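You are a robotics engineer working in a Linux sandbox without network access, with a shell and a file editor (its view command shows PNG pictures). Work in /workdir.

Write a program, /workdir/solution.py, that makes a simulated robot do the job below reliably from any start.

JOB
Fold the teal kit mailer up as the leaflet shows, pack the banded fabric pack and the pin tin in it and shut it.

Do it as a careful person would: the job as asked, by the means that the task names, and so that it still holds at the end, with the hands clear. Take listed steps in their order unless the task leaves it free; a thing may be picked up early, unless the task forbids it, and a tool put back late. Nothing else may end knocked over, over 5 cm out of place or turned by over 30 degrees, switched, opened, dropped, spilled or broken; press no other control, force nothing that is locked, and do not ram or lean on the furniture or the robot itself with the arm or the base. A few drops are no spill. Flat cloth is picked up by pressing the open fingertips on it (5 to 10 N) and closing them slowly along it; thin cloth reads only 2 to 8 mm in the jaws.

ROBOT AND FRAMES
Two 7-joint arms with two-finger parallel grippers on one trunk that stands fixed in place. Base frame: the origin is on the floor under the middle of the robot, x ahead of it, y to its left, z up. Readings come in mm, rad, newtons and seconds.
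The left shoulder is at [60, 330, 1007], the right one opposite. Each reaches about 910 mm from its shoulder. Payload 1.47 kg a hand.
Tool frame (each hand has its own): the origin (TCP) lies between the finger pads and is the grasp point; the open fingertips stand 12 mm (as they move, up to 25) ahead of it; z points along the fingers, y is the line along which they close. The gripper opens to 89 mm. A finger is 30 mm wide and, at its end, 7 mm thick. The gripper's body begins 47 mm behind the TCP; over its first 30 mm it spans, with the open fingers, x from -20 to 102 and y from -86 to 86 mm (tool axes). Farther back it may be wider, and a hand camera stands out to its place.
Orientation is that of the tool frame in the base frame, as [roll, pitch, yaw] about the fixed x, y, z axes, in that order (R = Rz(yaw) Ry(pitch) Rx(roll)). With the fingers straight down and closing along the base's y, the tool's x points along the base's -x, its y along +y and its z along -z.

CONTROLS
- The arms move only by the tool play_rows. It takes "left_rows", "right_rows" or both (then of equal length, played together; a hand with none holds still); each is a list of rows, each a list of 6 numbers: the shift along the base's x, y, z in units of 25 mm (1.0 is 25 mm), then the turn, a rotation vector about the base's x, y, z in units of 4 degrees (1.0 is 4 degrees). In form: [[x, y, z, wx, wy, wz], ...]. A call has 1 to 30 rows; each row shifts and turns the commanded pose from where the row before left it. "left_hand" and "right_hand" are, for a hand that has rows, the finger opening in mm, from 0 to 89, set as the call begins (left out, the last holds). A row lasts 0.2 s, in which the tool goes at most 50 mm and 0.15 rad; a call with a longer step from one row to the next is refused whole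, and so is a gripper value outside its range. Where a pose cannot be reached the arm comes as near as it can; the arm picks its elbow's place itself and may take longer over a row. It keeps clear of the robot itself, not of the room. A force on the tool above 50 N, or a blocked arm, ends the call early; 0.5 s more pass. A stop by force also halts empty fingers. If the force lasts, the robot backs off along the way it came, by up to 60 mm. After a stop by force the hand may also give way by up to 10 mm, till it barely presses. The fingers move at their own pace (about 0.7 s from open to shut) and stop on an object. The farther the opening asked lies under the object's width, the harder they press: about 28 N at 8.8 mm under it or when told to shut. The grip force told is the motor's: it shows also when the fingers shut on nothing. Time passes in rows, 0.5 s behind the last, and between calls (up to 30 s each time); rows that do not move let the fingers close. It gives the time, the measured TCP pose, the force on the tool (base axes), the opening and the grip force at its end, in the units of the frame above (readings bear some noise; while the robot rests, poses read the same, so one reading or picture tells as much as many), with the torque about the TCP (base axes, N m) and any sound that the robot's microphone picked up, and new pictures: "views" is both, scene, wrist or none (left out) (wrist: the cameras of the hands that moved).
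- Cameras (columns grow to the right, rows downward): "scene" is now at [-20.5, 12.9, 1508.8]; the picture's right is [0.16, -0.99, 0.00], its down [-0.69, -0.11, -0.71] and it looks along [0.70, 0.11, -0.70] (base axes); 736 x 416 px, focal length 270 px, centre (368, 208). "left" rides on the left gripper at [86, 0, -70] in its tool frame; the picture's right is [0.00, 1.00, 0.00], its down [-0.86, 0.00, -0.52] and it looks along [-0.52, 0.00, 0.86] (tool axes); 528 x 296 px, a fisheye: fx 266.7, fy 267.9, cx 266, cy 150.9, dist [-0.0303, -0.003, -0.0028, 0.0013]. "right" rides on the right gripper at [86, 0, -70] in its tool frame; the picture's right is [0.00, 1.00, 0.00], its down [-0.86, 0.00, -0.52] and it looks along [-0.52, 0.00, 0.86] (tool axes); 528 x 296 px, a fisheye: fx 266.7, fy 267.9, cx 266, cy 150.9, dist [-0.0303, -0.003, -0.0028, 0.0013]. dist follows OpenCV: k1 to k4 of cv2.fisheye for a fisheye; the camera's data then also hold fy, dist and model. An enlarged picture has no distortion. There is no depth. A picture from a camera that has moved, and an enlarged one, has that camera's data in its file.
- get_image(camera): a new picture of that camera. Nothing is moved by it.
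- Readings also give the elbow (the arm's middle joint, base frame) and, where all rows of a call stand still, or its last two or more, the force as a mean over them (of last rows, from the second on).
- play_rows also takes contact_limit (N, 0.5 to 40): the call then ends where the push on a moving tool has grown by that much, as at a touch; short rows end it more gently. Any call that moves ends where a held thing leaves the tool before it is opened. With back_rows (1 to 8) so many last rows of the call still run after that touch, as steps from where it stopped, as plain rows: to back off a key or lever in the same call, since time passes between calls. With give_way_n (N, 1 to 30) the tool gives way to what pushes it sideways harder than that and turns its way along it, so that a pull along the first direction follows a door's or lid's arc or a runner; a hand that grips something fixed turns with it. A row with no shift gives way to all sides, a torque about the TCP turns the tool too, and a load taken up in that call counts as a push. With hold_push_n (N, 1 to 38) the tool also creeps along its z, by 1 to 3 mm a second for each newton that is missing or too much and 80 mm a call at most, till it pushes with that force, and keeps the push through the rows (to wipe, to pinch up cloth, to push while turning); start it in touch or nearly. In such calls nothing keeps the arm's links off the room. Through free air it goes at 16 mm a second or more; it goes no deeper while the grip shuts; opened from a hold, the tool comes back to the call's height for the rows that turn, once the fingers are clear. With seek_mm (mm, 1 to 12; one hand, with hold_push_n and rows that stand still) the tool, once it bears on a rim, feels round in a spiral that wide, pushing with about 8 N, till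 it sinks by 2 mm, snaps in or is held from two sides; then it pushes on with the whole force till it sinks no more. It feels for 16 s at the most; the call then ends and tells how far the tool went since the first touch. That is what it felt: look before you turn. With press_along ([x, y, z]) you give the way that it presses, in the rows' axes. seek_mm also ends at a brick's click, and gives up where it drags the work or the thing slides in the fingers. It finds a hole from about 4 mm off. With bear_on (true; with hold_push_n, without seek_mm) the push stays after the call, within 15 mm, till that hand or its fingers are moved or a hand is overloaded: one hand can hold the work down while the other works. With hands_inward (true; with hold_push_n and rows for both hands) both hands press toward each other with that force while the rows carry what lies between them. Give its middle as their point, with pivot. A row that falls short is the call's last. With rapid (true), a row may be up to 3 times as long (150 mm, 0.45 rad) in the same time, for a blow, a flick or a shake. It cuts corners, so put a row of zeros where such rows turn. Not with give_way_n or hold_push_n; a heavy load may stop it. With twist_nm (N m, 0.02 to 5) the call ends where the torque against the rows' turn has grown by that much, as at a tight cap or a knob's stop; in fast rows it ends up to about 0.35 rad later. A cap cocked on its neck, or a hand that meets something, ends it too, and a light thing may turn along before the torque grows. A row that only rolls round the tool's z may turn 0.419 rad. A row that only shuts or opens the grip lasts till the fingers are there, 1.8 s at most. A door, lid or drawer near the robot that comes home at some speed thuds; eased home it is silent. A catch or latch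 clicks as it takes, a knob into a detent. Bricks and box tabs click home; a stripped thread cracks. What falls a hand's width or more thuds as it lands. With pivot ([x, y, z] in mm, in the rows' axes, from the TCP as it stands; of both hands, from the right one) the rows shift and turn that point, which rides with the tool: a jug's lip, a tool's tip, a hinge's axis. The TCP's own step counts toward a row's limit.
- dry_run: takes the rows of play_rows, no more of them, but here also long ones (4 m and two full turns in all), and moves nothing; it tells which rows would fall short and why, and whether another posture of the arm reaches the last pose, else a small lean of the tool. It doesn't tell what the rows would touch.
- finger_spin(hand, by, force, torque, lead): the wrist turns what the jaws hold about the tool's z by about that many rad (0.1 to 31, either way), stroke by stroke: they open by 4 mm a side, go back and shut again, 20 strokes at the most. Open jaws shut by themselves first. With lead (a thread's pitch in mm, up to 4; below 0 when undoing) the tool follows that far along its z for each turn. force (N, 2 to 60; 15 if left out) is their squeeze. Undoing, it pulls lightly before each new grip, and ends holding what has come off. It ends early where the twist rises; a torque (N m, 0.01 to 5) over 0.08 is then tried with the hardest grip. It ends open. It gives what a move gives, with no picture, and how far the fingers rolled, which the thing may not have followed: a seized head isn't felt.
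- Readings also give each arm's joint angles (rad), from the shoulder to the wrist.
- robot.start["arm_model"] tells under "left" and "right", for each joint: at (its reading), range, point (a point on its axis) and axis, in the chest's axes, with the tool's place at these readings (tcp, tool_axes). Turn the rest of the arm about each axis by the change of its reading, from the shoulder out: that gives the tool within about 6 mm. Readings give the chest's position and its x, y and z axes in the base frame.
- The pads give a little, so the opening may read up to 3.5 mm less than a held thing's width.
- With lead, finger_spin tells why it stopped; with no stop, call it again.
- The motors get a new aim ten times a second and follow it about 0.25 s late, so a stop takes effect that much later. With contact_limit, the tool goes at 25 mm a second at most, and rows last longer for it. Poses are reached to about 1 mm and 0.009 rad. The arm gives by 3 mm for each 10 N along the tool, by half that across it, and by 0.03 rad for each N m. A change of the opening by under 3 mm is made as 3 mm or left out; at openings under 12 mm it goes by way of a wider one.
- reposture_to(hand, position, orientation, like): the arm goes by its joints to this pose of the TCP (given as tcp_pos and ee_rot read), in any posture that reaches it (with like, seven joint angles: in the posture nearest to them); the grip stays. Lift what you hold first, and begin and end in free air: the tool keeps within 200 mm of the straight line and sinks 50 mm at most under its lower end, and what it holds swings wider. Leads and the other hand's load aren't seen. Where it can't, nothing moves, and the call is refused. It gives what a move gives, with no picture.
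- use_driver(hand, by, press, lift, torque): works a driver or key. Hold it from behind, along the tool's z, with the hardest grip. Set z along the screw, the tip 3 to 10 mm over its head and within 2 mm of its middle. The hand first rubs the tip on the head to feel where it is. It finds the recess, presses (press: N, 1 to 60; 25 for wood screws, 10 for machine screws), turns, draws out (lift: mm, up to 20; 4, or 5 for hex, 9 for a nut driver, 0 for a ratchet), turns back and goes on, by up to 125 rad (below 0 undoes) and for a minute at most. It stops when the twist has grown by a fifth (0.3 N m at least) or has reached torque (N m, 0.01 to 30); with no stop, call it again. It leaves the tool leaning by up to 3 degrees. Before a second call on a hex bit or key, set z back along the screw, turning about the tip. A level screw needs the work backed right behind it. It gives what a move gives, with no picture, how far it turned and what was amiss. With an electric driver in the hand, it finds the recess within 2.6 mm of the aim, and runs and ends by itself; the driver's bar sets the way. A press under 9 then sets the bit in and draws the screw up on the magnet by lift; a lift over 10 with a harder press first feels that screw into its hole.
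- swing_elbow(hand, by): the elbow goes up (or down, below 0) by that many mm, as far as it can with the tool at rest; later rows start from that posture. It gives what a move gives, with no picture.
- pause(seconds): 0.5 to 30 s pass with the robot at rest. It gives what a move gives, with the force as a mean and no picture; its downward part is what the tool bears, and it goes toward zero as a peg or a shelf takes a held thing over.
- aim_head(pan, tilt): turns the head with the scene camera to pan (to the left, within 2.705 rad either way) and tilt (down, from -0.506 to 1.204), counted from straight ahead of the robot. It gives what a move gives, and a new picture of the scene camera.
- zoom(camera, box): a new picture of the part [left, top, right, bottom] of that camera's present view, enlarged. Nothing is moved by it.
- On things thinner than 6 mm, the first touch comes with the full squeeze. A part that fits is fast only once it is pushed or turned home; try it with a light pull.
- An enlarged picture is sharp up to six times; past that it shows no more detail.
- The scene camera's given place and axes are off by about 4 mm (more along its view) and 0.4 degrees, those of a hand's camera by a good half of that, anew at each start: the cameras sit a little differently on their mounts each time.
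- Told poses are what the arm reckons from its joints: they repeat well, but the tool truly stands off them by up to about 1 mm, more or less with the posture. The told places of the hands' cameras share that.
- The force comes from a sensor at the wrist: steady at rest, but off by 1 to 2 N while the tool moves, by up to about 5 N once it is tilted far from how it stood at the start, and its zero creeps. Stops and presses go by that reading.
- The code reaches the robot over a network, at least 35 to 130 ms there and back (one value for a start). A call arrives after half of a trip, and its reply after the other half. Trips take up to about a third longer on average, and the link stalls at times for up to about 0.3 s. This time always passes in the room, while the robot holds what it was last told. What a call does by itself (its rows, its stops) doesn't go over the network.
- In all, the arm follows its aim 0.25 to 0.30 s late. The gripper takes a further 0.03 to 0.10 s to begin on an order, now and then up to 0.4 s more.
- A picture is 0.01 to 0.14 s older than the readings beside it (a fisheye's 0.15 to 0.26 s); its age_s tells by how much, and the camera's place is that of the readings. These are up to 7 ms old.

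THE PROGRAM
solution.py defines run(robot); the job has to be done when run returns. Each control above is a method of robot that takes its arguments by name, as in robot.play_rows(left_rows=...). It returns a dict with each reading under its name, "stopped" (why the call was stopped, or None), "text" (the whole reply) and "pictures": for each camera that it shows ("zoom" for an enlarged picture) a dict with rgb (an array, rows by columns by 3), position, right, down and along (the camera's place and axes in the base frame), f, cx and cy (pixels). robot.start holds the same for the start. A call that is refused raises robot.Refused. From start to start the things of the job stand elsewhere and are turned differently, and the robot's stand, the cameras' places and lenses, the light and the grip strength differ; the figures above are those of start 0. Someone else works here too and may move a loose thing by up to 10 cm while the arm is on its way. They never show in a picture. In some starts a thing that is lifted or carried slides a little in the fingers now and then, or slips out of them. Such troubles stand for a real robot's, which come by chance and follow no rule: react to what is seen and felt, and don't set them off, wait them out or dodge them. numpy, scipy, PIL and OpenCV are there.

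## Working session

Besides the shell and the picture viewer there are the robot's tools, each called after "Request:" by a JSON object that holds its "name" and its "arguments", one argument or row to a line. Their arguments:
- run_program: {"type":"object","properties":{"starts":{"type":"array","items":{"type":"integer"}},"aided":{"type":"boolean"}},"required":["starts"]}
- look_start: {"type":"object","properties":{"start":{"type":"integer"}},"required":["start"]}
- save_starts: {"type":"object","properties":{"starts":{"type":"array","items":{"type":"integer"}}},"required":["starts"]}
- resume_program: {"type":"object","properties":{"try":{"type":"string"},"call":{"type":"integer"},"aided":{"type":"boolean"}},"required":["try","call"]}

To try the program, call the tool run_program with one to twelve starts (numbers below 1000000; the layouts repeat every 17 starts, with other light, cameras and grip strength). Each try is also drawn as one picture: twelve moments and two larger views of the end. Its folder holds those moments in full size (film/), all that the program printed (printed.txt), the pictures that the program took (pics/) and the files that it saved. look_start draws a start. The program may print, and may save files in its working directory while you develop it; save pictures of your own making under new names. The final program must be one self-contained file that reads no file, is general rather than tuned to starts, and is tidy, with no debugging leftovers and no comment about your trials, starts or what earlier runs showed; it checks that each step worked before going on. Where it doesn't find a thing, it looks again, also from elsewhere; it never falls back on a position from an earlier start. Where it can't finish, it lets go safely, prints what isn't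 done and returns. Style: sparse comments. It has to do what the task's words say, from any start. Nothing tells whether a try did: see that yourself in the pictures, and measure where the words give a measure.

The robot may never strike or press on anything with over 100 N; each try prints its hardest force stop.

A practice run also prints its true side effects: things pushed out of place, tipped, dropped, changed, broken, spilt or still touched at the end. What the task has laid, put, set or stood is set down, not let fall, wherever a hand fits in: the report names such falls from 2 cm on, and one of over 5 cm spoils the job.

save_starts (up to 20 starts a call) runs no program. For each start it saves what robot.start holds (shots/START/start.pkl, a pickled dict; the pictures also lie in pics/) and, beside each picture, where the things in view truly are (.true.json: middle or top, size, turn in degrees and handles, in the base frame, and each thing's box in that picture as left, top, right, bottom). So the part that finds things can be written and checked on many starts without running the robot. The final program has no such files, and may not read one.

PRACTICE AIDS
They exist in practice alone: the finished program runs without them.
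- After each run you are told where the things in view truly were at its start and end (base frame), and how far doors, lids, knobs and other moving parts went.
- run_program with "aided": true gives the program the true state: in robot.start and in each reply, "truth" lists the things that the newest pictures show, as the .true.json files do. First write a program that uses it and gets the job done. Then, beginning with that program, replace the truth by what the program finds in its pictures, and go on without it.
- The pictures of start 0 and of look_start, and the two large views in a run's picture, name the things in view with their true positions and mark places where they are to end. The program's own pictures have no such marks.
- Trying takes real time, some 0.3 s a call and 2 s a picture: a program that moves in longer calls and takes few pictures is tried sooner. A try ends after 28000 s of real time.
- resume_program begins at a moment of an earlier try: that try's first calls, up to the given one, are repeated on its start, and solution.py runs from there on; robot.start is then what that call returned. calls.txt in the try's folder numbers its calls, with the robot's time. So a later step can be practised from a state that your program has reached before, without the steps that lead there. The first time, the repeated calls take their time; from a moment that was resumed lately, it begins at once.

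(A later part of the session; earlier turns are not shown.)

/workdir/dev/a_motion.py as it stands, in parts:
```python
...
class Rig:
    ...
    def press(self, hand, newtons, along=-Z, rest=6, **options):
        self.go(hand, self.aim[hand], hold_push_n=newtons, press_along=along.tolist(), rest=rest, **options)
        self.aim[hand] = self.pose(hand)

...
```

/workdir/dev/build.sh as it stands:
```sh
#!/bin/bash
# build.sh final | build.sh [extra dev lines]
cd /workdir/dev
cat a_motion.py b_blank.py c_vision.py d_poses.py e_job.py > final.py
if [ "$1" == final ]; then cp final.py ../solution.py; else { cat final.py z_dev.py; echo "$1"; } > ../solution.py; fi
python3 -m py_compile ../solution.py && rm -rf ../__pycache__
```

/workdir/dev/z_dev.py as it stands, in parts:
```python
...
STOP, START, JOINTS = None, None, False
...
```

Request:
{"name": "run_program", "arguments": {
  "starts": [3,21]
}}

```text
start 3: the program ran to its end; ended at 149 s after 74 calls; force stops 0; side effects: none; picture: runs/055_start3/film.png
truly, at the start (base frame, mm): teal kit mailer middle [577.0, 17.0, 741.0], turned -139.0 degrees; banded fabric pack middle [586.0, 312.0, 749.0], turned -56.0 degrees; teal kit mailer inside top [579.0, 14.0, 743.0], turned -139.0 degrees; pin tin middle [617.0, -327.0, 749.0], turned -86.0 degrees; teal kit mailer front wall middle [520.0, 83.0, 741.0], turned to 0.0 degrees (shut 90.0, open 0.0); teal kit mailer right front ear middle [437.0, 11.0, 741.0], turned to -0.0 degrees (shut 90.0, open 0.0); teal kit mailer left front ear middle [604.0, 154.0, 741.0], turned to -0.0 degrees (shut 90.0, open 0.0); teal kit mailer right inner wall middle [433.0, -106.0, 741.0], turned to 0.0 degrees (shut 90.0, open 0.0); teal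 kit mailer right wall top middle [459.0, -84.0, 741.0], turned to 0.0 degrees (shut 90.0, open 0.0); teal kit mailer right back ear middle [550.0, -121.0, 741.0], turned to 0.0 degrees (shut 90.0, open 0.0); teal kit mailer right outer wall middle [486.0, -61.0, 741.0], turned to -0.0 degrees (shut 90.0, open 0.0); teal kit mailer left outer wall middle [668.0, 95.0, 741.0], turned to -0.0 degrees (shut 90.0, open 0.0); teal kit mailer right lid wing middle [614.0, -181.0, 741.0], turned to 0.0 degrees (shut 90.0, open 0.0); teal kit mailer left wall top middle [694.0, 118.0, 741.0], turned to 0.0 degrees (shut 90.0, open 0.0); teal kit mailer left inner wall middle [720.0, 140.0, 741.0], turned to 0.0 degrees (shut 90.0, open 0.0); teal kit mailer back wall middle [634.0, -50.0, 741.0], turned to -0.0 degrees (shut 90.0, open 0.0)
truly, at the end (base frame, mm): teal kit mailer middle [444.0, 0.0, 742.0], turned -91.0 degrees; banded fabric pack middle [476.0, 468.0, 749.0], turned -119.0 degrees; teal kit mailer inside top [448.0, 0.0, 743.0], turned -91.0 degrees; pin tin middle [476.0, -469.0, 749.0], turned -59.0 degrees; teal kit mailer right inner wall middle [439.0, -189.0, 742.0], turned to -0.0 degrees (shut 90.0, open 0.0); teal kit mailer left inner wall middle [448.0, 189.0, 742.0], turned to 0.0 degrees (shut 90.0, open 0.0); teal kit mailer right wall top middle [440.0, -154.0, 742.0], turned to 0.1 degrees (shut 90.0, open 0.0); teal kit mailer left wall top middle [447.0, 155.0, 742.0], turned to 0.0 degrees (shut 90.0, open 0.0); teal kit mailer left front ear middle [360.0, 112.0, 742.0], turned to 0.3 degrees (shut 90.0, open 0.0); teal kit mailer right front ear middle [354.0, -107.0, 742.0], turned to -0.0 degrees (shut 90.0, open 0.0); teal kit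 mailer right outer wall middle [441.0, -120.0, 742.0], turned to -0.0 degrees (shut 90.0, open 0.0); teal kit mailer left outer wall middle [446.0, 120.0, 742.0], turned to 0.0 degrees (shut 90.0, open 0.0)
truly, parts that move: teal kit mailer front wall turns from 90 (shut) to 0 (open) degrees: 0 at the start, 0 to 0.3 on the way, 0 at the end; teal kit mailer right front ear turns from 90 (shut) to 0 (open) degrees: -0 at the start, -0 to -0 on the way, -0 at the end; teal kit mailer left front ear turns from 90 (shut) to 0 (open) degrees: -0 at the start, -0 to 0.4 on the way, 0.3 at the end; teal kit mailer right inner wall turns from 90 (shut) to 0 (open) degrees: 0 at the start, -0.1 to 0 on the way, -0 at the end; teal kit mailer right wall top turns from 90 (shut) to 0 (open) degrees: 0 at the start, -0.1 to 0.1 on the way, 0.1 at the end; teal kit mailer right back ear turns from 90 (shut) to 0 (open) degrees: 0 at the start, 0 to 1.4 on the way, 0.6 at the end; teal kit mailer right outer wall turns from 90 (shut) to 0 (open) degrees: -0 at the start, -0 to 0.1 on the way, -0 at the end; teal kit mailer left outer wall turns from 90 (shut) to 0 (open) degrees: -0 at the start, -0 to -0 on the way, 0 at the end

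start 21: the program ran to its end; ended at 193 s after 92 calls; force stops 0; side effects: none; picture: runs/055_start21/film.png
truly, at the start (base frame, mm): teal kit mailer middle [630.0, -135.0, 741.0], turned 17.0 degrees; banded fabric pack middle [552.0, 222.0, 749.0], turned -69.0 degrees; teal kit mailer inside top [628.0, -132.0, 743.0], turned 17.0 degrees; pin tin middle [632.0, -372.0, 749.0], turned -121.0 degrees; teal kit mailer left inner wall middle [448.0, -190.0, 741.0], turned to 0.0 degrees (shut 90.0, open 0.0); teal kit mailer left wall top middle [481.0, -180.0, 741.0], turned to 0.0 degrees (shut 90.0, open 0.0); teal kit mailer tuck flap middle [555.0, 111.0, 741.0], turned to -0.0 degrees (shut 90.0, open 0.0); teal kit mailer left lid wing middle [483.0, 3.0, 741.0], turned to 0.0 degrees (shut 90.0, open 0.0); teal kit mailer left outer wall middle [515.0, -170.0, 741.0], turned to -0.0 degrees (shut 90.0, open 0.0); teal kit mailer left front ear middle [549.0, -250.0, 741.0], turned to -0.0 degrees (shut 90.0, open 0.0); teal kit mailer lid middle [579.0, 32.0, 741.0], turned to -0.0 degrees (shut 90.0, open 0.0); teal kit mailer left back ear middle [499.0, -84.0, 741.0], turned to 0.0 degrees (shut 90.0, open 0.0); teal kit mailer back wall middle [604.0, -51.0, 741.0], turned to -0.0 degrees (shut 90.0, open 0.0); teal kit mailer right lid wing middle [675.0, 61.0, 741.0], turned to 0.0 degrees (shut 90.0, open 0.0); teal kit mailer front wall middle [655.0, -219.0, 741.0], turned to 0.0 degrees (shut 90.0, open 0.0); teal kit mailer right back ear middle [710.0, -21.0, 741.0], turned to 0.0 degrees (shut 90.0, open 0.0)
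truly, at the end (base frame, mm): teal kit mailer middle [445.0, 1.0, 741.0], turned -88.0 degrees; banded fabric pack middle [477.0, 469.0, 749.0], turned -120.0 degrees; teal kit mailer inside top [449.0, 1.0, 743.0], turned -88.0 degrees; pin tin middle [477.0, -470.0, 749.0], turned -60.0 degrees; teal kit mailer left inner wall middle [439.0, 190.0, 742.0], turned to 0.0 degrees (shut 90.0, open 0.0); teal kit mailer right inner wall middle [452.0, -188.0, 742.0], turned to 0.0 degrees (shut 90.0, open 0.0); teal kit mailer left wall top middle [440.0, 155.0, 742.0], turned to -0.0 degrees (shut 90.0, open 0.0); teal kit mailer right wall top middle [450.0, -154.0, 742.0], turned to 0.0 degrees (shut 90.0, open 0.0); teal kit mailer right front ear middle [362.0, -112.0, 742.0], turned to 0.6 degrees (shut 90.0, open 0.0); teal kit mailer left front ear middle [355.0, 108.0, 742.0], turned to 0.1 degrees (shut 90.0, open 0.0); teal kit mailer left outer wall middle [441.0, 121.0, 742.0], turned to 0.0 degrees (shut 90.0, open 0.0); teal kit mailer right outer wall middle [449.0, -119.0, 742.0], turned to 0.0 degrees (shut 90.0, open 0.0)
truly, parts that move: teal kit mailer left inner wall turns from 90 (shut) to 0 (open) degrees: 0 at the start, 0 to 0 on the way, 0 at the end; teal kit mailer left wall top turns from 90 (shut) to 0 (open) degrees: 0 at the start, 0 to 0 on the way, -0 at the end; teal kit mailer tuck flap turns from 90 (shut) to 0 (open) degrees: -0 at the start, -0 to 0.4 on the way, 0.4 at the end; teal kit mailer left lid wing turns from 90 (shut) to 0 (open) degrees: 0 at the start, 0 to 1.4 on the way, 1.3 at the end; teal kit mailer left outer wall turns from 90 (shut) to 0 (open) degrees: -0 at the start, -0.2 to 0.2 on the way, 0 at the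 end; teal kit mailer left front ear turns from 90 (shut) to 0 (open) degrees: -0 at the start, -0 to 0.1 on the way, 0.1 at the end; teal kit mailer lid turns from 90 (shut) to 0 (open) degrees: -0 at the start, -0 to 0.1 on the way, 0 at the end; teal kit mailer left back ear turns from 90 (shut) to 0 (open) degrees: 0 at the start, 0 to 1.4 on the way, 0 at the end
```

```bash
cd /workdir/dev; ./build.sh ""; cp e_job.py old/e_job_056.py
```

```text
(no output)
```

Request:
{"name": "run_program", "arguments": {
  "starts": [17,18,22,23,25,26,27,28,29,30,32,33],
  "aided": true
}}

```text
start 17: the program ran to its end; ended at 926 s after 438 calls; force stops 0; side effects: none; picture: runs/056_start17/film.png
truly, at the start (base frame, mm): teal kit mailer middle [599.0, 100.0, 741.0], turned -86.0 degrees; banded fabric pack middle [642.0, 407.0, 749.0], turned -108.0 degrees; teal kit mailer inside top [603.0, 101.0, 743.0], turned -86.0 degrees; pin tin middle [687.0, -250.0, 749.0], turned -109.0 degrees; teal kit mailer right front ear middle [520.0, -15.0, 741.0], turned to -0.0 degrees (shut 90.0, open 0.0); teal kit mailer right inner wall middle [612.0, -88.0, 741.0], turned to 0.0 degrees (shut 90.0, open 0.0); teal kit mailer right wall top middle [609.0, -54.0, 741.0], turned to 0.0 degrees (shut 90.0, open 0.0); teal kit mailer right outer wall middle [607.0, -19.0, 741.0], turned to -0.0 degrees (shut 90.0, open 0.0); teal kit mailer front wall middle [511.0, 95.0, 741.0], turned to 0.0 degrees (shut 90.0, open 0.0); teal kit mailer right back ear middle [693.0, -3.0, 741.0], turned to 0.0 degrees (shut 90.0, open 0.0); teal kit mailer left front ear middle [505.0, 204.0, 741.0], turned to -0.0 degrees (shut 90.0, open 0.0); teal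 kit mailer left inner wall middle [586.0, 289.0, 741.0], turned to 0.0 degrees (shut 90.0, open 0.0); teal kit mailer left wall top middle [589.0, 255.0, 741.0], turned to 0.0 degrees (shut 90.0, open 0.0); teal kit mailer back wall middle [687.0, 106.0, 741.0], turned to -0.0 degrees (shut 90.0, open 0.0); teal kit mailer left outer wall middle [591.0, 220.0, 741.0], turned to -0.0 degrees (shut 90.0, open 0.0); teal kit mailer right lid wing middle [780.0, 12.0, 741.0], turned to 0.0 degrees (shut 90.0, open 0.0)
truly, at the end (base frame, mm): teal kit mailer middle [518.0, 1.0, 741.0], turned -90.0 degrees; banded fabric pack middle [521.0, 31.0, 752.0], turned -179.0 degrees; teal kit mailer inside top [522.0, 1.0, 743.0], turned -90.0 degrees; pin tin middle [518.0, -35.0, 752.0], turned 1.0 degrees; teal kit mailer left wall top middle [518.0, 86.0, 805.0], turned to 89.9 degrees (shut 90.0, open 0.0); teal kit mailer right wall top middle [518.0, -84.0, 804.0], turned to 92.9 degrees (shut 90.0, open 0.0); teal kit mailer left front ear middle [486.0, 86.0, 772.0], turned to 89.5 degrees (shut 90.0, open 0.0); teal kit mailer right front ear middle [486.0, -84.0, 772.0], turned to 89.5 degrees (shut 90.0, open 0.0); teal kit mailer left outer wall middle [518.0, 89.0, 773.0], turned to 89.6 degrees (shut 90.0, open 0.0); teal kit mailer right outer wall middle [518.0, -88.0, 773.0], turned to 89.6 degrees (shut 90.0, open 0.0); teal kit mailer left inner wall middle [518.0, 82.0, 774.0], turned to 89.4 degrees (shut 90.0, open 0.0); teal kit mailer right inner wall middle [518.0, -81.0, 773.0], turned to 86.5 degrees (shut 90.0, open 0.0); teal kit mailer left lid wing middle [518.0, 75.0, 781.0], turned to 96.7 degrees (shut 90.0, open 0.0); teal kit mailer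 right lid wing middle [518.0, -73.0, 781.0], turned to 97.5 degrees (shut 90.0, open 0.0); teal kit mailer left back ear middle [549.0, 86.0, 771.0], turned to 89.5 degrees (shut 90.0, open 0.0); teal kit mailer right back ear middle [549.0, -84.0, 771.0], turned to 89.5 degrees (shut 90.0, open 0.0)
truly, parts that move: teal kit mailer right front ear turns from 90 (shut) to 0 (open) degrees: -0 at the start, -9.3 to 159.5 on the way, 89.5 at the end; teal kit mailer right inner wall turns from 90 (shut) to 0 (open) degrees: 0 at the start, 0 to 110.3 on the way, 86.5 at the end; teal kit mailer right wall top turns from 90 (shut) to 0 (open) degrees: 0 at the start, -0.6 to 99.5 on the way, 92.9 at the end; teal kit mailer right outer wall turns from 90 (shut) to 0 (open) degrees: -0 at the start, -0.1 to 90.4 on the way, 89.6 at the end; teal kit mailer front wall turns from 90 (shut) to 0 (open) degrees: 0 at the start, 0 to 139.4 on the way, 89.3 at the end; teal kit mailer right back ear turns from 90 (shut) to 0 (open) degrees: 0 at the start, -40.5 to 158.5 on the way, 89.5 at the end; teal kit mailer left front ear turns from 90 (shut) to 0 (open) degrees: -0 at the start, -9.3 to 160.3 on the way, 89.5 at the end; teal kit mailer left inner wall turns from 90 (shut) to 0 (open) degrees: 0 at the start, 0 to 107.8 on the way, 89.4 at the end
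The mailer is folded, packed and shut.

start 18: the program ran to its end; ended at 984 s after 463 calls; force stops 0; side effects: none; picture: runs/056_start18/film.png
truly, at the start (base frame, mm): teal kit mailer middle [586.0, -32.0, 741.0], turned -64.0 degrees; banded fabric pack middle [571.0, 357.0, 749.0], turned 70.0 degrees; teal kit mailer inside top [589.0, -30.0, 743.0], turned -64.0 degrees; pin tin middle [608.0, -316.0, 749.0], turned -93.0 degrees; teal kit mailer right front ear middle [556.0, -169.0, 741.0], turned to -0.0 degrees (shut 90.0, open 0.0); teal kit mailer right inner wall middle [669.0, -202.0, 741.0], turned to 0.0 degrees (shut 90.0, open 0.0); teal kit mailer right wall top middle [654.0, -171.0, 741.0], turned to 0.0 degrees (shut 90.0, open 0.0); teal kit mailer right outer wall middle [638.0, -140.0, 741.0], turned to -0.0 degrees (shut 90.0, open 0.0); teal kit mailer front wall middle [507.0, -70.0, 741.0], turned to 0.0 degrees (shut 90.0, open 0.0); teal kit mailer left inner wall middle [503.0, 138.0, 741.0], turned to 0.0 degrees (shut 90.0, open 0.0); teal kit mailer left wall top middle [518.0, 107.0, 741.0], turned to 0.0 degrees (shut 90.0, open 0.0); teal kit mailer left outer wall middle [533.0, 76.0, 741.0], turned to -0.0 degrees (shut 90.0, open 0.0); teal kit mailer left front ear middle [460.0, 29.0, 741.0], turned to -0.0 degrees (shut 90.0, open 0.0); teal kit mailer left back ear middle [615.0, 105.0, 741.0], turned to 0.0 degrees (shut 90.0, open 0.0); teal kit mailer right back ear middle [712.0, -93.0, 741.0], turned to 0.0 degrees (shut 90.0, open 0.0); teal kit mailer back wall middle [665.0, 7.0, 741.0], turned to -0.0 degrees (shut 90.0, open 0.0)
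truly, at the end (base frame, mm): teal kit mailer middle [489.0, -2.0, 741.0], turned -89.0 degrees; banded fabric pack middle [493.0, 30.0, 752.0], turned 1.0 degrees; teal kit mailer inside top [493.0, -2.0, 743.0], turned -89.0 degrees; pin tin middle [490.0, -37.0, 752.0], turned 1.0 degrees; teal kit mailer right wall top middle [490.0, -87.0, 804.0], turned to 92.8 degrees (shut 90.0, open 0.0); teal kit mailer left wall top middle [488.0, 84.0, 804.0], turned to 92.3 degrees (shut 90.0, open 0.0); teal kit mailer right front ear middle [458.0, -87.0, 772.0], turned to 89.5 degrees (shut 90.0, open 0.0); teal kit mailer left front ear middle [456.0, 83.0, 772.0], turned to 89.5 degrees (shut 90.0, open 0.0); teal kit mailer right outer wall middle [490.0, -90.0, 773.0], turned to 89.6 degrees (shut 90.0, open 0.0); teal kit mailer left outer wall middle [488.0, 87.0, 773.0], turned to 89.6 degrees (shut 90.0, open 0.0); teal kit mailer right inner wall middle [490.0, -83.0, 773.0], turned to 86.5 degrees (shut 90.0, open 0.0); teal kit mailer right lid wing middle [490.0, -76.0, 780.0], turned to 96.9 degrees (shut 90.0, open 0.0); teal kit mailer left inner wall middle [488.0, 80.0, 773.0], turned to 87.1 degrees (shut 90.0, open 0.0); teal kit mailer left lid wing middle [489.0, 72.0, 780.0], turned to 98.3 degrees (shut 90.0, open 0.0); teal kit mailer right back ear middle [521.0, -86.0, 771.0], turned to 89.5 degrees (shut 90.0, open 0.0); teal kit mailer left back ear middle [519.0, 84.0, 771.0], turned to 89.5 degrees (shut 90.0, open 0.0)
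truly, parts that move: teal kit mailer right front ear turns from 90 (shut) to 0 (open) degrees: -0 at the start, -19.8 to 160.6 on the way, 89.5 at the end; teal kit mailer right inner wall turns from 90 (shut) to 0 (open) degrees: 0 at the start, 0 to 111.2 on the way, 86.5 at the end; teal kit mailer right wall top turns from 90 (shut) to 0 (open) degrees: 0 at the start, -0.6 to 99.5 on the way, 92.8 at the end; teal kit mailer right outer wall turns from 90 (shut) to 0 (open) degrees: -0 at the start, -0 to 90.4 on the way, 89.6 at the end; teal kit mailer front wall turns from 90 (shut) to 0 (open) degrees: 0 at the start, 0 to 143.5 on the way, 89.3 at the end; teal kit mailer left inner wall turns from 90 (shut) to 0 (open) degrees: 0 at the start, 0 to 109.9 on the way, 87.1 at the end; teal kit mailer left wall top turns from 90 (shut) to 0 (open) degrees: 0 at the start, 0 to 99 on the way, 92.3 at the end; teal kit mailer left outer wall turns from 90 (shut) to 0 (open) degrees: -0 at the start, -0 to 90.4 on the way, 89.6 at the end
Trouble: the pin tin is not in the fingers
The mailer is folded, packed and shut.

start 22: the program ran to its end; ended at 993 s after 468 calls; force stops 0; side effects: none; picture: runs/056_start22/film.png
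truly, at the start (base frame, mm): teal kit mailer middle [589.0, -87.0, 741.0], turned -25.0 degrees; banded fabric pack middle [559.0, 241.0, 749.0], turned -134.0 degrees; teal kit mailer inside top [591.0, -84.0, 743.0], turned -25.0 degrees; pin tin middle [611.0, -330.0, 749.0], turned -91.0 degrees; teal kit mailer left lid wing middle [571.0, 113.0, 741.0], turned to 0.0 degrees (shut 90.0, open 0.0); teal kit mailer left back ear middle [525.0, 37.0, 741.0], turned to 0.0 degrees (shut 90.0, open 0.0); teal kit mailer left inner wall middle [417.0, -9.0, 741.0], turned to 0.0 degrees (shut 90.0, open 0.0); teal kit mailer left wall top middle [448.0, -23.0, 741.0], turned to 0.0 degrees (shut 90.0, open 0.0); teal kit mailer left outer wall middle [480.0, -37.0, 741.0], turned to -0.0 degrees (shut 90.0, open 0.0); teal kit mailer front wall middle [553.0, -167.0, 741.0], turned to 0.0 degrees (shut 90.0, open 0.0); teal kit mailer lid middle [662.0, 71.0, 741.0], turned to -0.0 degrees (shut 90.0, open 0.0); teal kit mailer right front ear middle [653.0, -212.0, 741.0], turned to -0.0 degrees (shut 90.0, open 0.0); teal kit mailer back wall middle [626.0, -7.0, 741.0], turned to -0.0 degrees (shut 90.0, open 0.0); teal kit mailer left front ear middle [453.0, -120.0, 741.0], turned to -0.0 degrees (shut 90.0, open 0.0); teal kit mailer tuck flap middle [696.0, 147.0, 741.0], turned to -0.0 degrees (shut 90.0, open 0.0); teal kit mailer right outer wall middle [698.0, -137.0, 741.0], turned to -0.0 degrees (shut 90.0, open 0.0)
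truly, at the end (base frame, mm): teal kit mailer middle [485.0, 4.0, 741.0], turned -92.0 degrees; banded fabric pack middle [489.0, 34.0, 752.0], turned -180.0 degrees; teal kit mailer inside top [489.0, 3.0, 743.0], turned -92.0 degrees; pin tin middle [485.0, -32.0, 752.0], turned -1.0 degrees; teal kit mailer left wall top middle [488.0, 89.0, 804.0], turned to 90.7 degrees (shut 90.0, open 0.0); teal kit mailer right wall top middle [483.0, -82.0, 804.0], turned to 92.9 degrees (shut 90.0, open 0.0); teal kit mailer left front ear middle [456.0, 90.0, 772.0], turned to 89.5 degrees (shut 90.0, open 0.0); teal kit mailer left outer wall middle [488.0, 92.0, 773.0], turned to 89.6 degrees (shut 90.0, open 0.0); teal kit mailer right front ear middle [451.0, -81.0, 772.0], turned to 89.5 degrees (shut 90.0, open 0.0); teal kit mailer right outer wall middle [483.0, -85.0, 773.0], turned to 89.6 degrees (shut 90.0, open 0.0); teal kit mailer left inner wall middle [488.0, 85.0, 773.0], turned to 88.6 degrees (shut 90.0, open 0.0); teal kit mailer left lid wing middle [488.0, 77.0, 780.0], turned to 98.7 degrees (shut 90.0, open 0.0); teal kit mailer right inner wall middle [483.0, -78.0, 773.0], turned to 86.4 degrees (shut 90.0, open 0.0); teal kit mailer right lid wing middle [484.0, -70.0, 780.0], turned to 97.9 degrees (shut 90.0, open 0.0); teal kit mailer left back ear middle [519.0, 88.0, 771.0], turned to 89.5 degrees (shut 90.0, open 0.0); teal kit mailer lid middle [486.0, 4.0, 803.0], turned to 90.6 degrees (shut 90.0, open 0.0)
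truly, parts that move: teal kit mailer left lid wing turns from 90 (shut) to 0 (open) degrees: 0 at the start, -0.1 to 166 on the way, 98.7 at the end; teal kit mailer left back ear turns from 90 (shut) to 0 (open) degrees: 0 at the start, -40.1 to 158.8 on the way, 89.5 at the end; teal kit mailer left inner wall turns from 90 (shut) to 0 (open) degrees: 0 at the start, -0.1 to 110.4 on the way, 88.6 at the end; teal kit mailer left wall top turns from 90 (shut) to 0 (open) degrees: 0 at the start, -0.1 to 98.6 on the way, 90.7 at the end; teal kit mailer left outer wall turns from 90 (shut) to 0 (open) degrees: -0 at the start, -0 to 90.4 on the way, 89.6 at the end; teal kit mailer front wall turns from 90 (shut) to 0 (open) degrees: 0 at the start, 0 to 136.6 on the way, 89.3 at the end; teal kit mailer lid turns from 90 (shut) to 0 (open) degrees: -0 at the start, -1.6 to 90.6 on the way, 90.6 at the end; teal kit mailer right front ear turns from 90 (shut) to 0 (open) degrees: -0 at the start, -3.8 to 159.8 on the way, 89.5 at the end
The mailer is folded, packed and shut.

start 23: the program ran to its end; ended at 1021 s after 481 calls; force stops 0; side effects: none; picture: runs/056_start23/film.png
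truly, at the start (base frame, mm): teal kit mailer middle [565.0, 63.0, 741.0], turned -11.0 degrees; banded fabric pack middle [563.0, 439.0, 749.0], turned 153.0 degrees; teal kit mailer inside top [566.0, 67.0, 743.0], turned -11.0 degrees; pin tin middle [619.0, -189.0, 749.0], turned -76.0 degrees; teal kit mailer left lid wing middle [500.0, 254.0, 741.0], turned to 0.0 degrees (shut 90.0, open 0.0); teal kit mailer left front ear middle [441.0, -1.0, 741.0], turned to -0.0 degrees (shut 90.0, open 0.0); teal kit mailer left back ear middle [474.0, 169.0, 741.0], turned to 0.0 degrees (shut 90.0, open 0.0); teal kit mailer front wall middle [548.0, -23.0, 741.0], turned to 0.0 degrees (shut 90.0, open 0.0); teal kit mailer left inner wall middle [379.0, 99.0, 741.0], turned to -0.0 degrees (shut 90.0, open 0.0); teal kit mailer left wall top middle [413.0, 93.0, 741.0], turned to -0.0 degrees (shut 90.0, open 0.0); teal kit mailer left outer wall middle [447.0, 86.0, 741.0], turned to -0.0 degrees (shut 90.0, open 0.0); teal kit mailer lid middle [599.0, 234.0, 741.0], turned to -0.0 degrees (shut 90.0, open 0.0); teal kit mailer back wall middle [582.0, 149.0, 741.0], turned to -0.0 degrees (shut 90.0, open 0.0); teal kit mailer tuck flap middle [614.0, 315.0, 741.0], turned to -0.0 degrees (shut 90.0, open 0.0); teal kit mailer right front ear middle [656.0, -43.0, 741.0], turned to -0.0 degrees (shut 90.0, open 0.0); teal kit mailer right lid wing middle [697.0, 215.0, 741.0], turned to 0.0 degrees (shut 90.0, open 0.0)
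truly, at the end (base frame, mm): teal kit mailer middle [488.0, 2.0, 741.0], turned -93.0 degrees; banded fabric pack middle [493.0, 32.0, 752.0], turned -1.0 degrees; teal kit mailer inside top [492.0, 2.0, 743.0], turned -93.0 degrees; pin tin middle [488.0, -34.0, 752.0], turned -2.0 degrees; teal kit mailer left wall top middle [492.0, 87.0, 805.0], turned to 89.7 degrees (shut 90.0, open 0.0); teal kit mailer right wall top middle [484.0, -83.0, 804.0], turned to 92.9 degrees (shut 90.0, open 0.0); teal kit mailer left front ear middle [460.0, 89.0, 772.0], turned to 89.5 degrees (shut 90.0, open 0.0); teal kit mailer right front ear middle [453.0, -81.0, 772.0], turned to 89.5 degrees (shut 90.0, open 0.0); teal kit mailer left outer wall middle [492.0, 91.0, 773.0], turned to 89.6 degrees (shut 90.0, open 0.0); teal kit mailer right outer wall middle [484.0, -86.0, 773.0], turned to 89.6 degrees (shut 90.0, open 0.0); teal kit mailer left inner wall middle [492.0, 84.0, 774.0], turned to 89.6 degrees (shut 90.0, open 0.0); teal kit mailer right inner wall middle [485.0, -79.0, 773.0], turned to 86.4 degrees (shut 90.0, open 0.0); teal kit mailer left lid wing middle [492.0, 76.0, 780.0], turned to 97.5 degrees (shut 90.0, open 0.0); teal kit mailer right lid wing middle [486.0, -71.0, 780.0], turned to 98.8 degrees (shut 90.0, open 0.0); teal kit mailer right back ear middle [515.0, -84.0, 771.0], turned to 89.5 degrees (shut 90.0, open 0.0); teal kit mailer left back ear middle [523.0, 86.0, 771.0], turned to 89.5 degrees (shut 90.0, open 0.0)
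truly, parts that move: teal kit mailer left lid wing turns from 90 (shut) to 0 (open) degrees: 0 at the start, -0.2 to 164.5 on the way, 97.5 at the end; teal kit mailer left front ear turns from 90 (shut) to 0 (open) degrees: -0 at the start, -7.3 to 160.5 on the way, 89.5 at the end; teal kit mailer left back ear turns from 90 (shut) to 0 (open) degrees: 0 at the start, -41.4 to 159.4 on the way, 89.5 at the end; teal kit mailer front wall turns from 90 (shut) to 0 (open) degrees: 0 at the start, 0 to 138.2 on the way, 89.3 at the end; teal kit mailer left inner wall turns from 90 (shut) to 0 (open) degrees: -0 at the start, -0 to 109.9 on the way, 89.6 at the end; teal kit mailer left wall top turns from 90 (shut) to 0 (open) degrees: -0 at the start, -0 to 98.4 on the way, 89.7 at the end; teal kit mailer left outer wall turns from 90 (shut) to 0 (open) degrees: -0 at the start, -0.1 to 90.4 on the way, 89.6 at the end; teal kit mailer lid turns from 90 (shut) to 0 (open) degrees: -0 at the start, -1.9 to 90.5 on the way, 90.5 at the end
Trouble: the pin tin is not in the fingers
The mailer is folded, packed and shut.

start 25: the program ran to its end; ended at 898 s after 438 calls; force stops 0; side effects: none; picture: runs/056_start25/film.png
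truly, at the start (base frame, mm): teal kit mailer middle [511.0, 30.0, 741.0], turned -69.0 degrees; banded fabric pack middle [550.0, 365.0, 749.0], turned -146.0 degrees; teal kit mailer inside top [515.0, 32.0, 743.0], turned -69.0 degrees; pin tin middle [645.0, -233.0, 749.0], turned -73.0 degrees; teal kit mailer right front ear middle [469.0, -103.0, 741.0], turned to -0.0 degrees (shut 90.0, open 0.0); teal kit mailer left inner wall middle [443.0, 207.0, 741.0], turned to 0.0 degrees (shut 90.0, open 0.0); teal kit mailer left wall top middle [455.0, 175.0, 741.0], turned to 0.0 degrees (shut 90.0, open 0.0); teal kit mailer right outer wall middle [554.0, -82.0, 741.0], turned to -0.0 degrees (shut 90.0, open 0.0); teal kit mailer left outer wall middle [468.0, 143.0, 741.0], turned to -0.0 degrees (shut 90.0, open 0.0); teal kit mailer right wall top middle [566.0, -114.0, 741.0], turned to 0.0 degrees (shut 90.0, open 0.0); teal kit mailer front wall middle [429.0, -1.0, 741.0], turned to 0.0 degrees (shut 90.0, open 0.0); teal kit mailer left back ear middle [552.0, 164.0, 741.0], turned to 0.0 degrees (shut 90.0, open 0.0); teal kit mailer right inner wall middle [579.0, -146.0, 741.0], turned to 0.0 degrees (shut 90.0, open 0.0); teal kit mailer left front ear middle [391.0, 102.0, 741.0], turned to -0.0 degrees (shut 90.0, open 0.0); teal kit mailer left lid wing middle [638.0, 187.0, 741.0], turned to 0.0 degrees (shut 90.0, open 0.0); teal kit mailer right back ear middle [631.0, -41.0, 741.0], turned to 0.0 degrees (shut 90.0, open 0.0)
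truly, at the end (base frame, mm): teal kit mailer middle [489.0, 0.0, 741.0], turned -90.0 degrees; banded fabric pack middle [493.0, 32.0, 752.0], turned -180.0 degrees; teal kit mailer inside top [493.0, 0.0, 743.0], turned -90.0 degrees; pin tin middle [491.0, -37.0, 752.0], turned 0.0 degrees; teal kit mailer left wall top middle [489.0, 86.0, 805.0], turned to 89.8 degrees (shut 90.0, open 0.0); teal kit mailer right wall top middle [490.0, -85.0, 804.0], turned to 92.8 degrees (shut 90.0, open 0.0); teal kit mailer left front ear middle [457.0, 85.0, 772.0], turned to 89.5 degrees (shut 90.0, open 0.0); teal kit mailer right front ear middle [458.0, -85.0, 772.0], turned to 89.5 degrees (shut 90.0, open 0.0); teal kit mailer left outer wall middle [489.0, 89.0, 773.0], turned to 89.6 degrees (shut 90.0, open 0.0); teal kit mailer right outer wall middle [490.0, -88.0, 773.0], turned to 89.6 degrees (shut 90.0, open 0.0); teal kit mailer left inner wall middle [489.0, 82.0, 774.0], turned to 89.6 degrees (shut 90.0, open 0.0); teal kit mailer right inner wall middle [490.0, -81.0, 773.0], turned to 86.5 degrees (shut 90.0, open 0.0); teal kit mailer left lid wing middle [489.0, 74.0, 780.0], turned to 97.8 degrees (shut 90.0, open 0.0); teal kit mailer right lid wing middle [491.0, -74.0, 780.0], turned to 97.7 degrees (shut 90.0, open 0.0); teal kit mailer left back ear middle [519.0, 86.0, 771.0], turned to 89.5 degrees (shut 90.0, open 0.0); teal kit mailer right back ear middle [521.0, -85.0, 771.0], turned to 89.5 degrees (shut 90.0, open 0.0)
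truly, parts that move: teal kit mailer right front ear turns from 90 (shut) to 0 (open) degrees: -0 at the start, -6.9 to 158.4 on the way, 89.5 at the end; teal kit mailer left inner wall turns from 90 (shut) to 0 (open) degrees: 0 at the start, 0 to 107.5 on the way, 89.6 at the end; teal kit mailer left wall top turns from 90 (shut) to 0 (open) degrees: 0 at the start, 0 to 98.9 on the way, 89.8 at the end; teal kit mailer right outer wall turns from 90 (shut) to 0 (open) degrees: -0 at the start, -0.1 to 90.4 on the way, 89.6 at the end; teal kit mailer left outer wall turns from 90 (shut) to 0 (open) degrees: -0 at the start, -0 to 90.4 on the way, 89.6 at the end; teal kit mailer right wall top turns from 90 (shut) to 0 (open) degrees: 0 at the start, -0.6 to 99.6 on the way, 92.8 at the end; teal kit mailer front wall turns from 90 (shut) to 0 (open) degrees: 0 at the start, 0 to 138.2 on the way, 89.2 at the end; teal kit mailer left back ear turns from 90 (shut) to 0 (open) degrees: 0 at the start, -40.4 to 159.2 on the way, 89.5 at the end
The mailer is folded, packed and shut.

start 26: the program ran to its end; ended at 943 s after 462 calls; force stops 0; side effects: none; picture: runs/056_start26/film.png
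truly, at the start (base frame, mm): teal kit mailer middle [590.0, 31.0, 741.0], turned -95.0 degrees; banded fabric pack middle [557.0, 332.0, 749.0], turned 37.0 degrees; teal kit mailer inside top [594.0, 31.0, 743.0], turned -95.0 degrees; pin tin middle [605.0, -333.0, 749.0], turned -110.0 degrees; teal kit mailer left front ear middle [514.0, 148.0, 741.0], turned to -0.0 degrees (shut 90.0, open 0.0); teal kit mailer left inner wall middle [608.0, 219.0, 741.0], turned to 0.0 degrees (shut 90.0, open 0.0); teal kit mailer left wall top middle [604.0, 185.0, 741.0], turned to 0.0 degrees (shut 90.0, open 0.0); teal kit mailer left outer wall middle [601.0, 151.0, 741.0], turned to -0.0 degrees (shut 90.0, open 0.0); teal kit mailer front wall middle [503.0, 39.0, 741.0], turned to 0.0 degrees (shut 90.0, open 0.0); teal kit mailer left back ear middle [687.0, 133.0, 741.0], turned to 0.0 degrees (shut 90.0, open 0.0)
truly, at the end (base frame, mm): teal kit mailer middle [485.0, 2.0, 741.0], turned -91.0 degrees; banded fabric pack middle [489.0, 32.0, 752.0], turned -1.0 degrees; teal kit mailer inside top [489.0, 2.0, 743.0], turned -91.0 degrees; pin tin middle [485.0, -34.0, 752.0], turned -1.0 degrees; teal kit mailer left wall top middle [486.0, 87.0, 805.0], turned to 89.5 degrees (shut 90.0, open 0.0); teal kit mailer right wall top middle [483.0, -83.0, 804.0], turned to 92.9 degrees (shut 90.0, open 0.0); teal kit mailer left front ear middle [454.0, 88.0, 772.0], turned to 89.5 degrees (shut 90.0, open 0.0); teal kit mailer left outer wall middle [486.0, 91.0, 773.0], turned to 89.6 degrees (shut 90.0, open 0.0); teal kit mailer right front ear middle [451.0, -82.0, 772.0], turned to 89.5 degrees (shut 90.0, open 0.0); teal kit mailer right outer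 wall middle [483.0, -86.0, 773.0], turned to 89.6 degrees (shut 90.0, open 0.0); teal kit mailer left inner wall middle [486.0, 83.0, 774.0], turned to 89.9 degrees (shut 90.0, open 0.0); teal kit mailer left lid wing middle [487.0, 76.0, 780.0], turned to 98.4 degrees (shut 90.0, open 0.0); teal kit mailer right inner wall middle [483.0, -79.0, 773.0], turned to 86.4 degrees (shut 90.0, open 0.0); teal kit mailer right lid wing middle [484.0, -72.0, 780.0], turned to 98.1 degrees (shut 90.0, open 0.0); teal kit mailer left back ear middle [517.0, 87.0, 771.0], turned to 89.5 degrees (shut 90.0, open 0.0); teal kit mailer right back ear middle [514.0, -84.0, 771.0], turned to 89.5 degrees (shut 90.0, open 0.0)
truly, parts that move: teal kit mailer left front ear turns from 90 (shut) to 0 (open) degrees: -0 at the start, -3 to 159.3 on the way, 89.5 at the end; teal kit mailer left inner wall turns from 90 (shut) to 0 (open) degrees: 0 at the start, 0 to 107.5 on the way, 89.9 at the end; teal kit mailer left wall top turns from 90 (shut) to 0 (open) degrees: 0 at the start, 0 to 98.5 on the way, 89.5 at the end; teal kit mailer left outer wall turns from 90 (shut) to 0 (open) degrees: -0 at the start, -0 to 90.4 on the way, 89.6 at the end; teal kit mailer front wall turns from 90 (shut) to 0 (open) degrees: 0 at the start, 0 to 136.1 on the way, 89.3 at the end; teal kit mailer left back ear turns from 90 (shut) to 0 (open) degrees: 0 at the start, -41.1 to 157.4 on the way, 89.5 at the end; teal kit mailer right inner wall turns from 90 (shut) to 0 (open) degrees: 0 at the start, 0 to 105.7 on the way, 86.4 at the end; teal kit mailer right wall top turns from 90 (shut) to 0 (open) degrees: 0 at the start, -0.6 to 99.6 on the way, 92.9 at the end
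Trouble: stopped in row 5 (right hand): the force on the tool changed by as much as was asked; the commanded pose now lies on the row's line, as far along as the tool got
The mailer is folded, packed and shut.

start 27: the program ran to its end; ended at 933 s after 450 calls; force stops 0; side effects: none; picture: runs/056_start27/film.png
truly, at the start (base frame, mm): teal kit mailer middle [603.0, -150.0, 741.0], turned -119.0 degrees; banded fabric pack middle [601.0, 136.0, 749.0], turned -69.0 degrees; teal kit mailer inside top [607.0, -152.0, 743.0], turned -119.0 degrees; pin tin middle [614.0, -425.0, 749.0], turned -80.0 degrees; teal kit mailer right inner wall middle [510.0, -315.0, 741.0], turned to 0.0 degrees (shut 90.0, open 0.0); teal kit mailer right wall top middle [527.0, -285.0, 741.0], turned to 0.0 degrees (shut 90.0, open 0.0); teal kit mailer left front ear middle [582.0, -12.0, 741.0], turned to -0.0 degrees (shut 90.0, open 0.0); teal kit mailer right front ear middle [474.0, -203.0, 741.0], turned to -0.0 degrees (shut 90.0, open 0.0); teal kit mailer right outer wall middle [544.0, -255.0, 741.0], turned to -0.0 degrees (shut 90.0, open 0.0); teal kit mailer right back ear middle [625.0, -289.0, 741.0], turned to 0.0 degrees (shut 90.0, open 0.0); teal kit mailer front wall middle [527.0, -107.0, 741.0], turned to 0.0 degrees (shut 90.0, open 0.0); teal kit mailer left inner wall middle [696.0, 14.0, 741.0], turned to 0.0 degrees (shut 90.0, open 0.0); teal kit mailer left wall top middle [680.0, -15.0, 741.0], turned to 0.0 degrees (shut 90.0, open 0.0); teal kit mailer left outer wall middle [662.0, -46.0, 741.0], turned to -0.0 degrees (shut 90.0, open 0.0); teal kit mailer right lid wing middle [706.0, -324.0, 741.0], turned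 to 0.0 degrees (shut 90.0, open 0.0); red napkin middle [745.0, 324.0, 762.0], its own corners [[656.0, 409.0, 759.0], [655.0, 244.0, 744.0], [824.0, 243.0, 771.0], [820.0, 409.0, 779.0]], 42% lying open
truly, at the end (base frame, mm): teal kit mailer middle [490.0, 3.0, 741.0], turned -93.0 degrees; banded fabric pack middle [494.0, 33.0, 752.0], turned 180.0 degrees; teal kit mailer inside top [494.0, 3.0, 743.0], turned -93.0 degrees; pin tin middle [490.0, -34.0, 752.0], turned -2.0 degrees; teal kit mailer left wall top middle [494.0, 88.0, 804.0], turned to 90.7 degrees (shut 90.0, open 0.0); teal kit mailer right wall top middle [486.0, -82.0, 804.0], turned to 92.9 degrees (shut 90.0, open 0.0); teal kit mailer left front ear middle [462.0, 90.0, 772.0], turned to 89.5 degrees (shut 90.0, open 0.0); teal kit mailer left outer wall middle [494.0, 91.0, 773.0], turned to 89.6 degrees (shut 90.0, open 0.0); teal kit mailer right front ear middle [454.0, -80.0, 772.0], turned to 89.5 degrees (shut 90.0, open 0.0); teal kit mailer right outer wall middle [486.0, -85.0, 773.0], turned to 89.6 degrees (shut 90.0, open 0.0); teal kit mailer left inner wall middle [494.0, 84.0, 773.0], turned to 88.7 degrees (shut 90.0, open 0.0); teal kit mailer left lid wing middle [494.0, 76.0, 780.0], turned to 98.7 degrees (shut 90.0, open 0.0); teal kit mailer right inner wall middle [486.0, -78.0, 773.0], turned to 86.4 degrees (shut 90.0, open 0.0); teal kit mailer right lid wing middle [487.0, -71.0, 780.0], turned to 97.9 degrees (shut 90.0, open 0.0); teal kit mailer right back ear middle [517.0, -83.0, 771.0], turned to 89.5 degrees (shut 90.0, open 0.0); teal kit mailer left back ear middle [525.0, 87.0, 771.0], turned to 89.5 degrees (shut 90.0, open 0.0)
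truly, parts that move: teal kit mailer right inner wall turns from 90 (shut) to 0 (open) degrees: 0 at the start, 0 to 106.1 on the way, 86.4 at the end; teal kit mailer right wall top turns from 90 (shut) to 0 (open) degrees: 0 at the start, -0.6 to 99.4 on the way, 92.9 at the end; teal kit mailer left front ear turns from 90 (shut) to 0 (open) degrees: -0 at the start, -4.7 to 159.6 on the way, 89.5 at the end; teal kit mailer right front ear turns from 90 (shut) to 0 (open) degrees: -0 at the start, -4.7 to 158.7 on the way, 89.5 at the end; teal kit mailer right outer wall turns from 90 (shut) to 0 (open) degrees: -0 at the start, -0.1 to 90.4 on the way, 89.6 at the end; teal kit mailer right back ear turns from 90 (shut) to 0 (open) degrees: 0 at the start, -39.6 to 158.6 on the way, 89.5 at the end; teal kit mailer front wall turns from 90 (shut) to 0 (open) degrees: 0 at the start, -0.1 to 137.1 on the way, 89.2 at the end; teal kit mailer left inner wall turns from 90 (shut) to 0 (open) degrees: 0 at the start, 0 to 109.2 on the way, 88.7 at the end
The mailer is folded, packed and shut.

start 28: the program ran to its end; ended at 961 s after 444 calls; force stops 0; side effects: none; picture: runs/056_start28/film.png
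truly, at the start (base frame, mm): teal kit mailer middle [554.0, -34.0, 741.0], turned -62.0 degrees; banded fabric pack middle [580.0, 302.0, 749.0], turned 102.0 degrees; teal kit mailer inside top [557.0, -32.0, 743.0], turned -62.0 degrees; pin tin middle [607.0, -306.0, 749.0], turned -82.0 degrees; teal kit mailer left inner wall middle [466.0, 133.0, 741.0], turned to 0.0 degrees (shut 90.0, open 0.0); teal kit mailer left wall top middle [482.0, 103.0, 741.0], turned to 0.0 degrees (shut 90.0, open 0.0); teal kit mailer left outer wall middle [498.0, 72.0, 741.0], turned to -0.0 degrees (shut 90.0, open 0.0); teal kit mailer left back ear middle [579.0, 103.0, 741.0], turned to 0.0 degrees (shut 90.0, open 0.0); teal kit mailer left front ear middle [426.0, 23.0, 741.0], turned to -0.0 degrees (shut 90.0, open 0.0); teal kit mailer left lid wing middle [662.0, 136.0, 741.0], turned to 0.0 degrees (shut 90.0, open 0.0); teal kit mailer back wall middle [632.0, 7.0, 741.0], turned to -0.0 degrees (shut 90.0, open 0.0); teal kit mailer front wall middle [476.0, -75.0, 741.0], turned to 0.0 degrees (shut 90.0, open 0.0); teal kit mailer lid middle [708.0, 47.0, 741.0], turned to -0.0 degrees (shut 90.0, open 0.0); teal kit mailer tuck flap middle [781.0, 85.0, 741.0], turned to -0.0 degrees (shut 90.0, open 0.0); red napkin middle [745.0, 374.0, 762.0], its own corners [[656.0, 460.0, 759.0], [655.0, 294.0, 744.0], [824.0, 294.0, 771.0], [820.0, 459.0, 779.0]], 42% lying open; teal kit mailer right back ear middle [682.0, -91.0, 741.0], turned to 0.0 degrees (shut 90.0, open 0.0)
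truly, at the end (base frame, mm): teal kit mailer middle [492.0, 1.0, 741.0], turned -91.0 degrees; banded fabric pack middle [496.0, 31.0, 752.0], turned 0.0 degrees; teal kit mailer inside top [496.0, 1.0, 743.0], turned -91.0 degrees; pin tin middle [492.0, -36.0, 752.0], turned 0.0 degrees; teal kit mailer left wall top middle [493.0, 87.0, 804.0], turned to 92.2 degrees (shut 90.0, open 0.0); teal kit mailer right wall top middle [491.0, -84.0, 804.0], turned to 92.8 degrees (shut 90.0, open 0.0); teal kit mailer left front ear middle [461.0, 87.0, 772.0], turned to 89.5 degrees (shut 90.0, open 0.0); teal kit mailer right front ear middle [459.0, -83.0, 772.0], turned to 89.5 degrees (shut 90.0, open 0.0); teal kit mailer left outer wall middle [493.0, 90.0, 773.0], turned to 89.6 degrees (shut 90.0, open 0.0); teal kit mailer right outer wall middle [491.0, -87.0, 773.0], turned to 89.6 degrees (shut 90.0, open 0.0); teal kit mailer left inner wall middle [492.0, 83.0, 773.0], turned to 87.2 degrees (shut 90.0, open 0.0); teal kit mailer right inner wall middle [491.0, -80.0, 773.0], turned to 86.5 degrees (shut 90.0, open 0.0); teal kit mailer left lid wing middle [493.0, 75.0, 780.0], turned to 99.4 degrees (shut 90.0, open 0.0); teal kit mailer right lid wing middle [491.0, -73.0, 780.0], turned to 97.6 degrees (shut 90.0, open 0.0); teal kit mailer left back ear middle [523.0, 86.0, 771.0], turned to 89.5 degrees (shut 90.0, open 0.0); teal kit mailer right back ear middle [522.0, -84.0, 771.0], turned to 89.5 degrees (shut 90.0, open 0.0)
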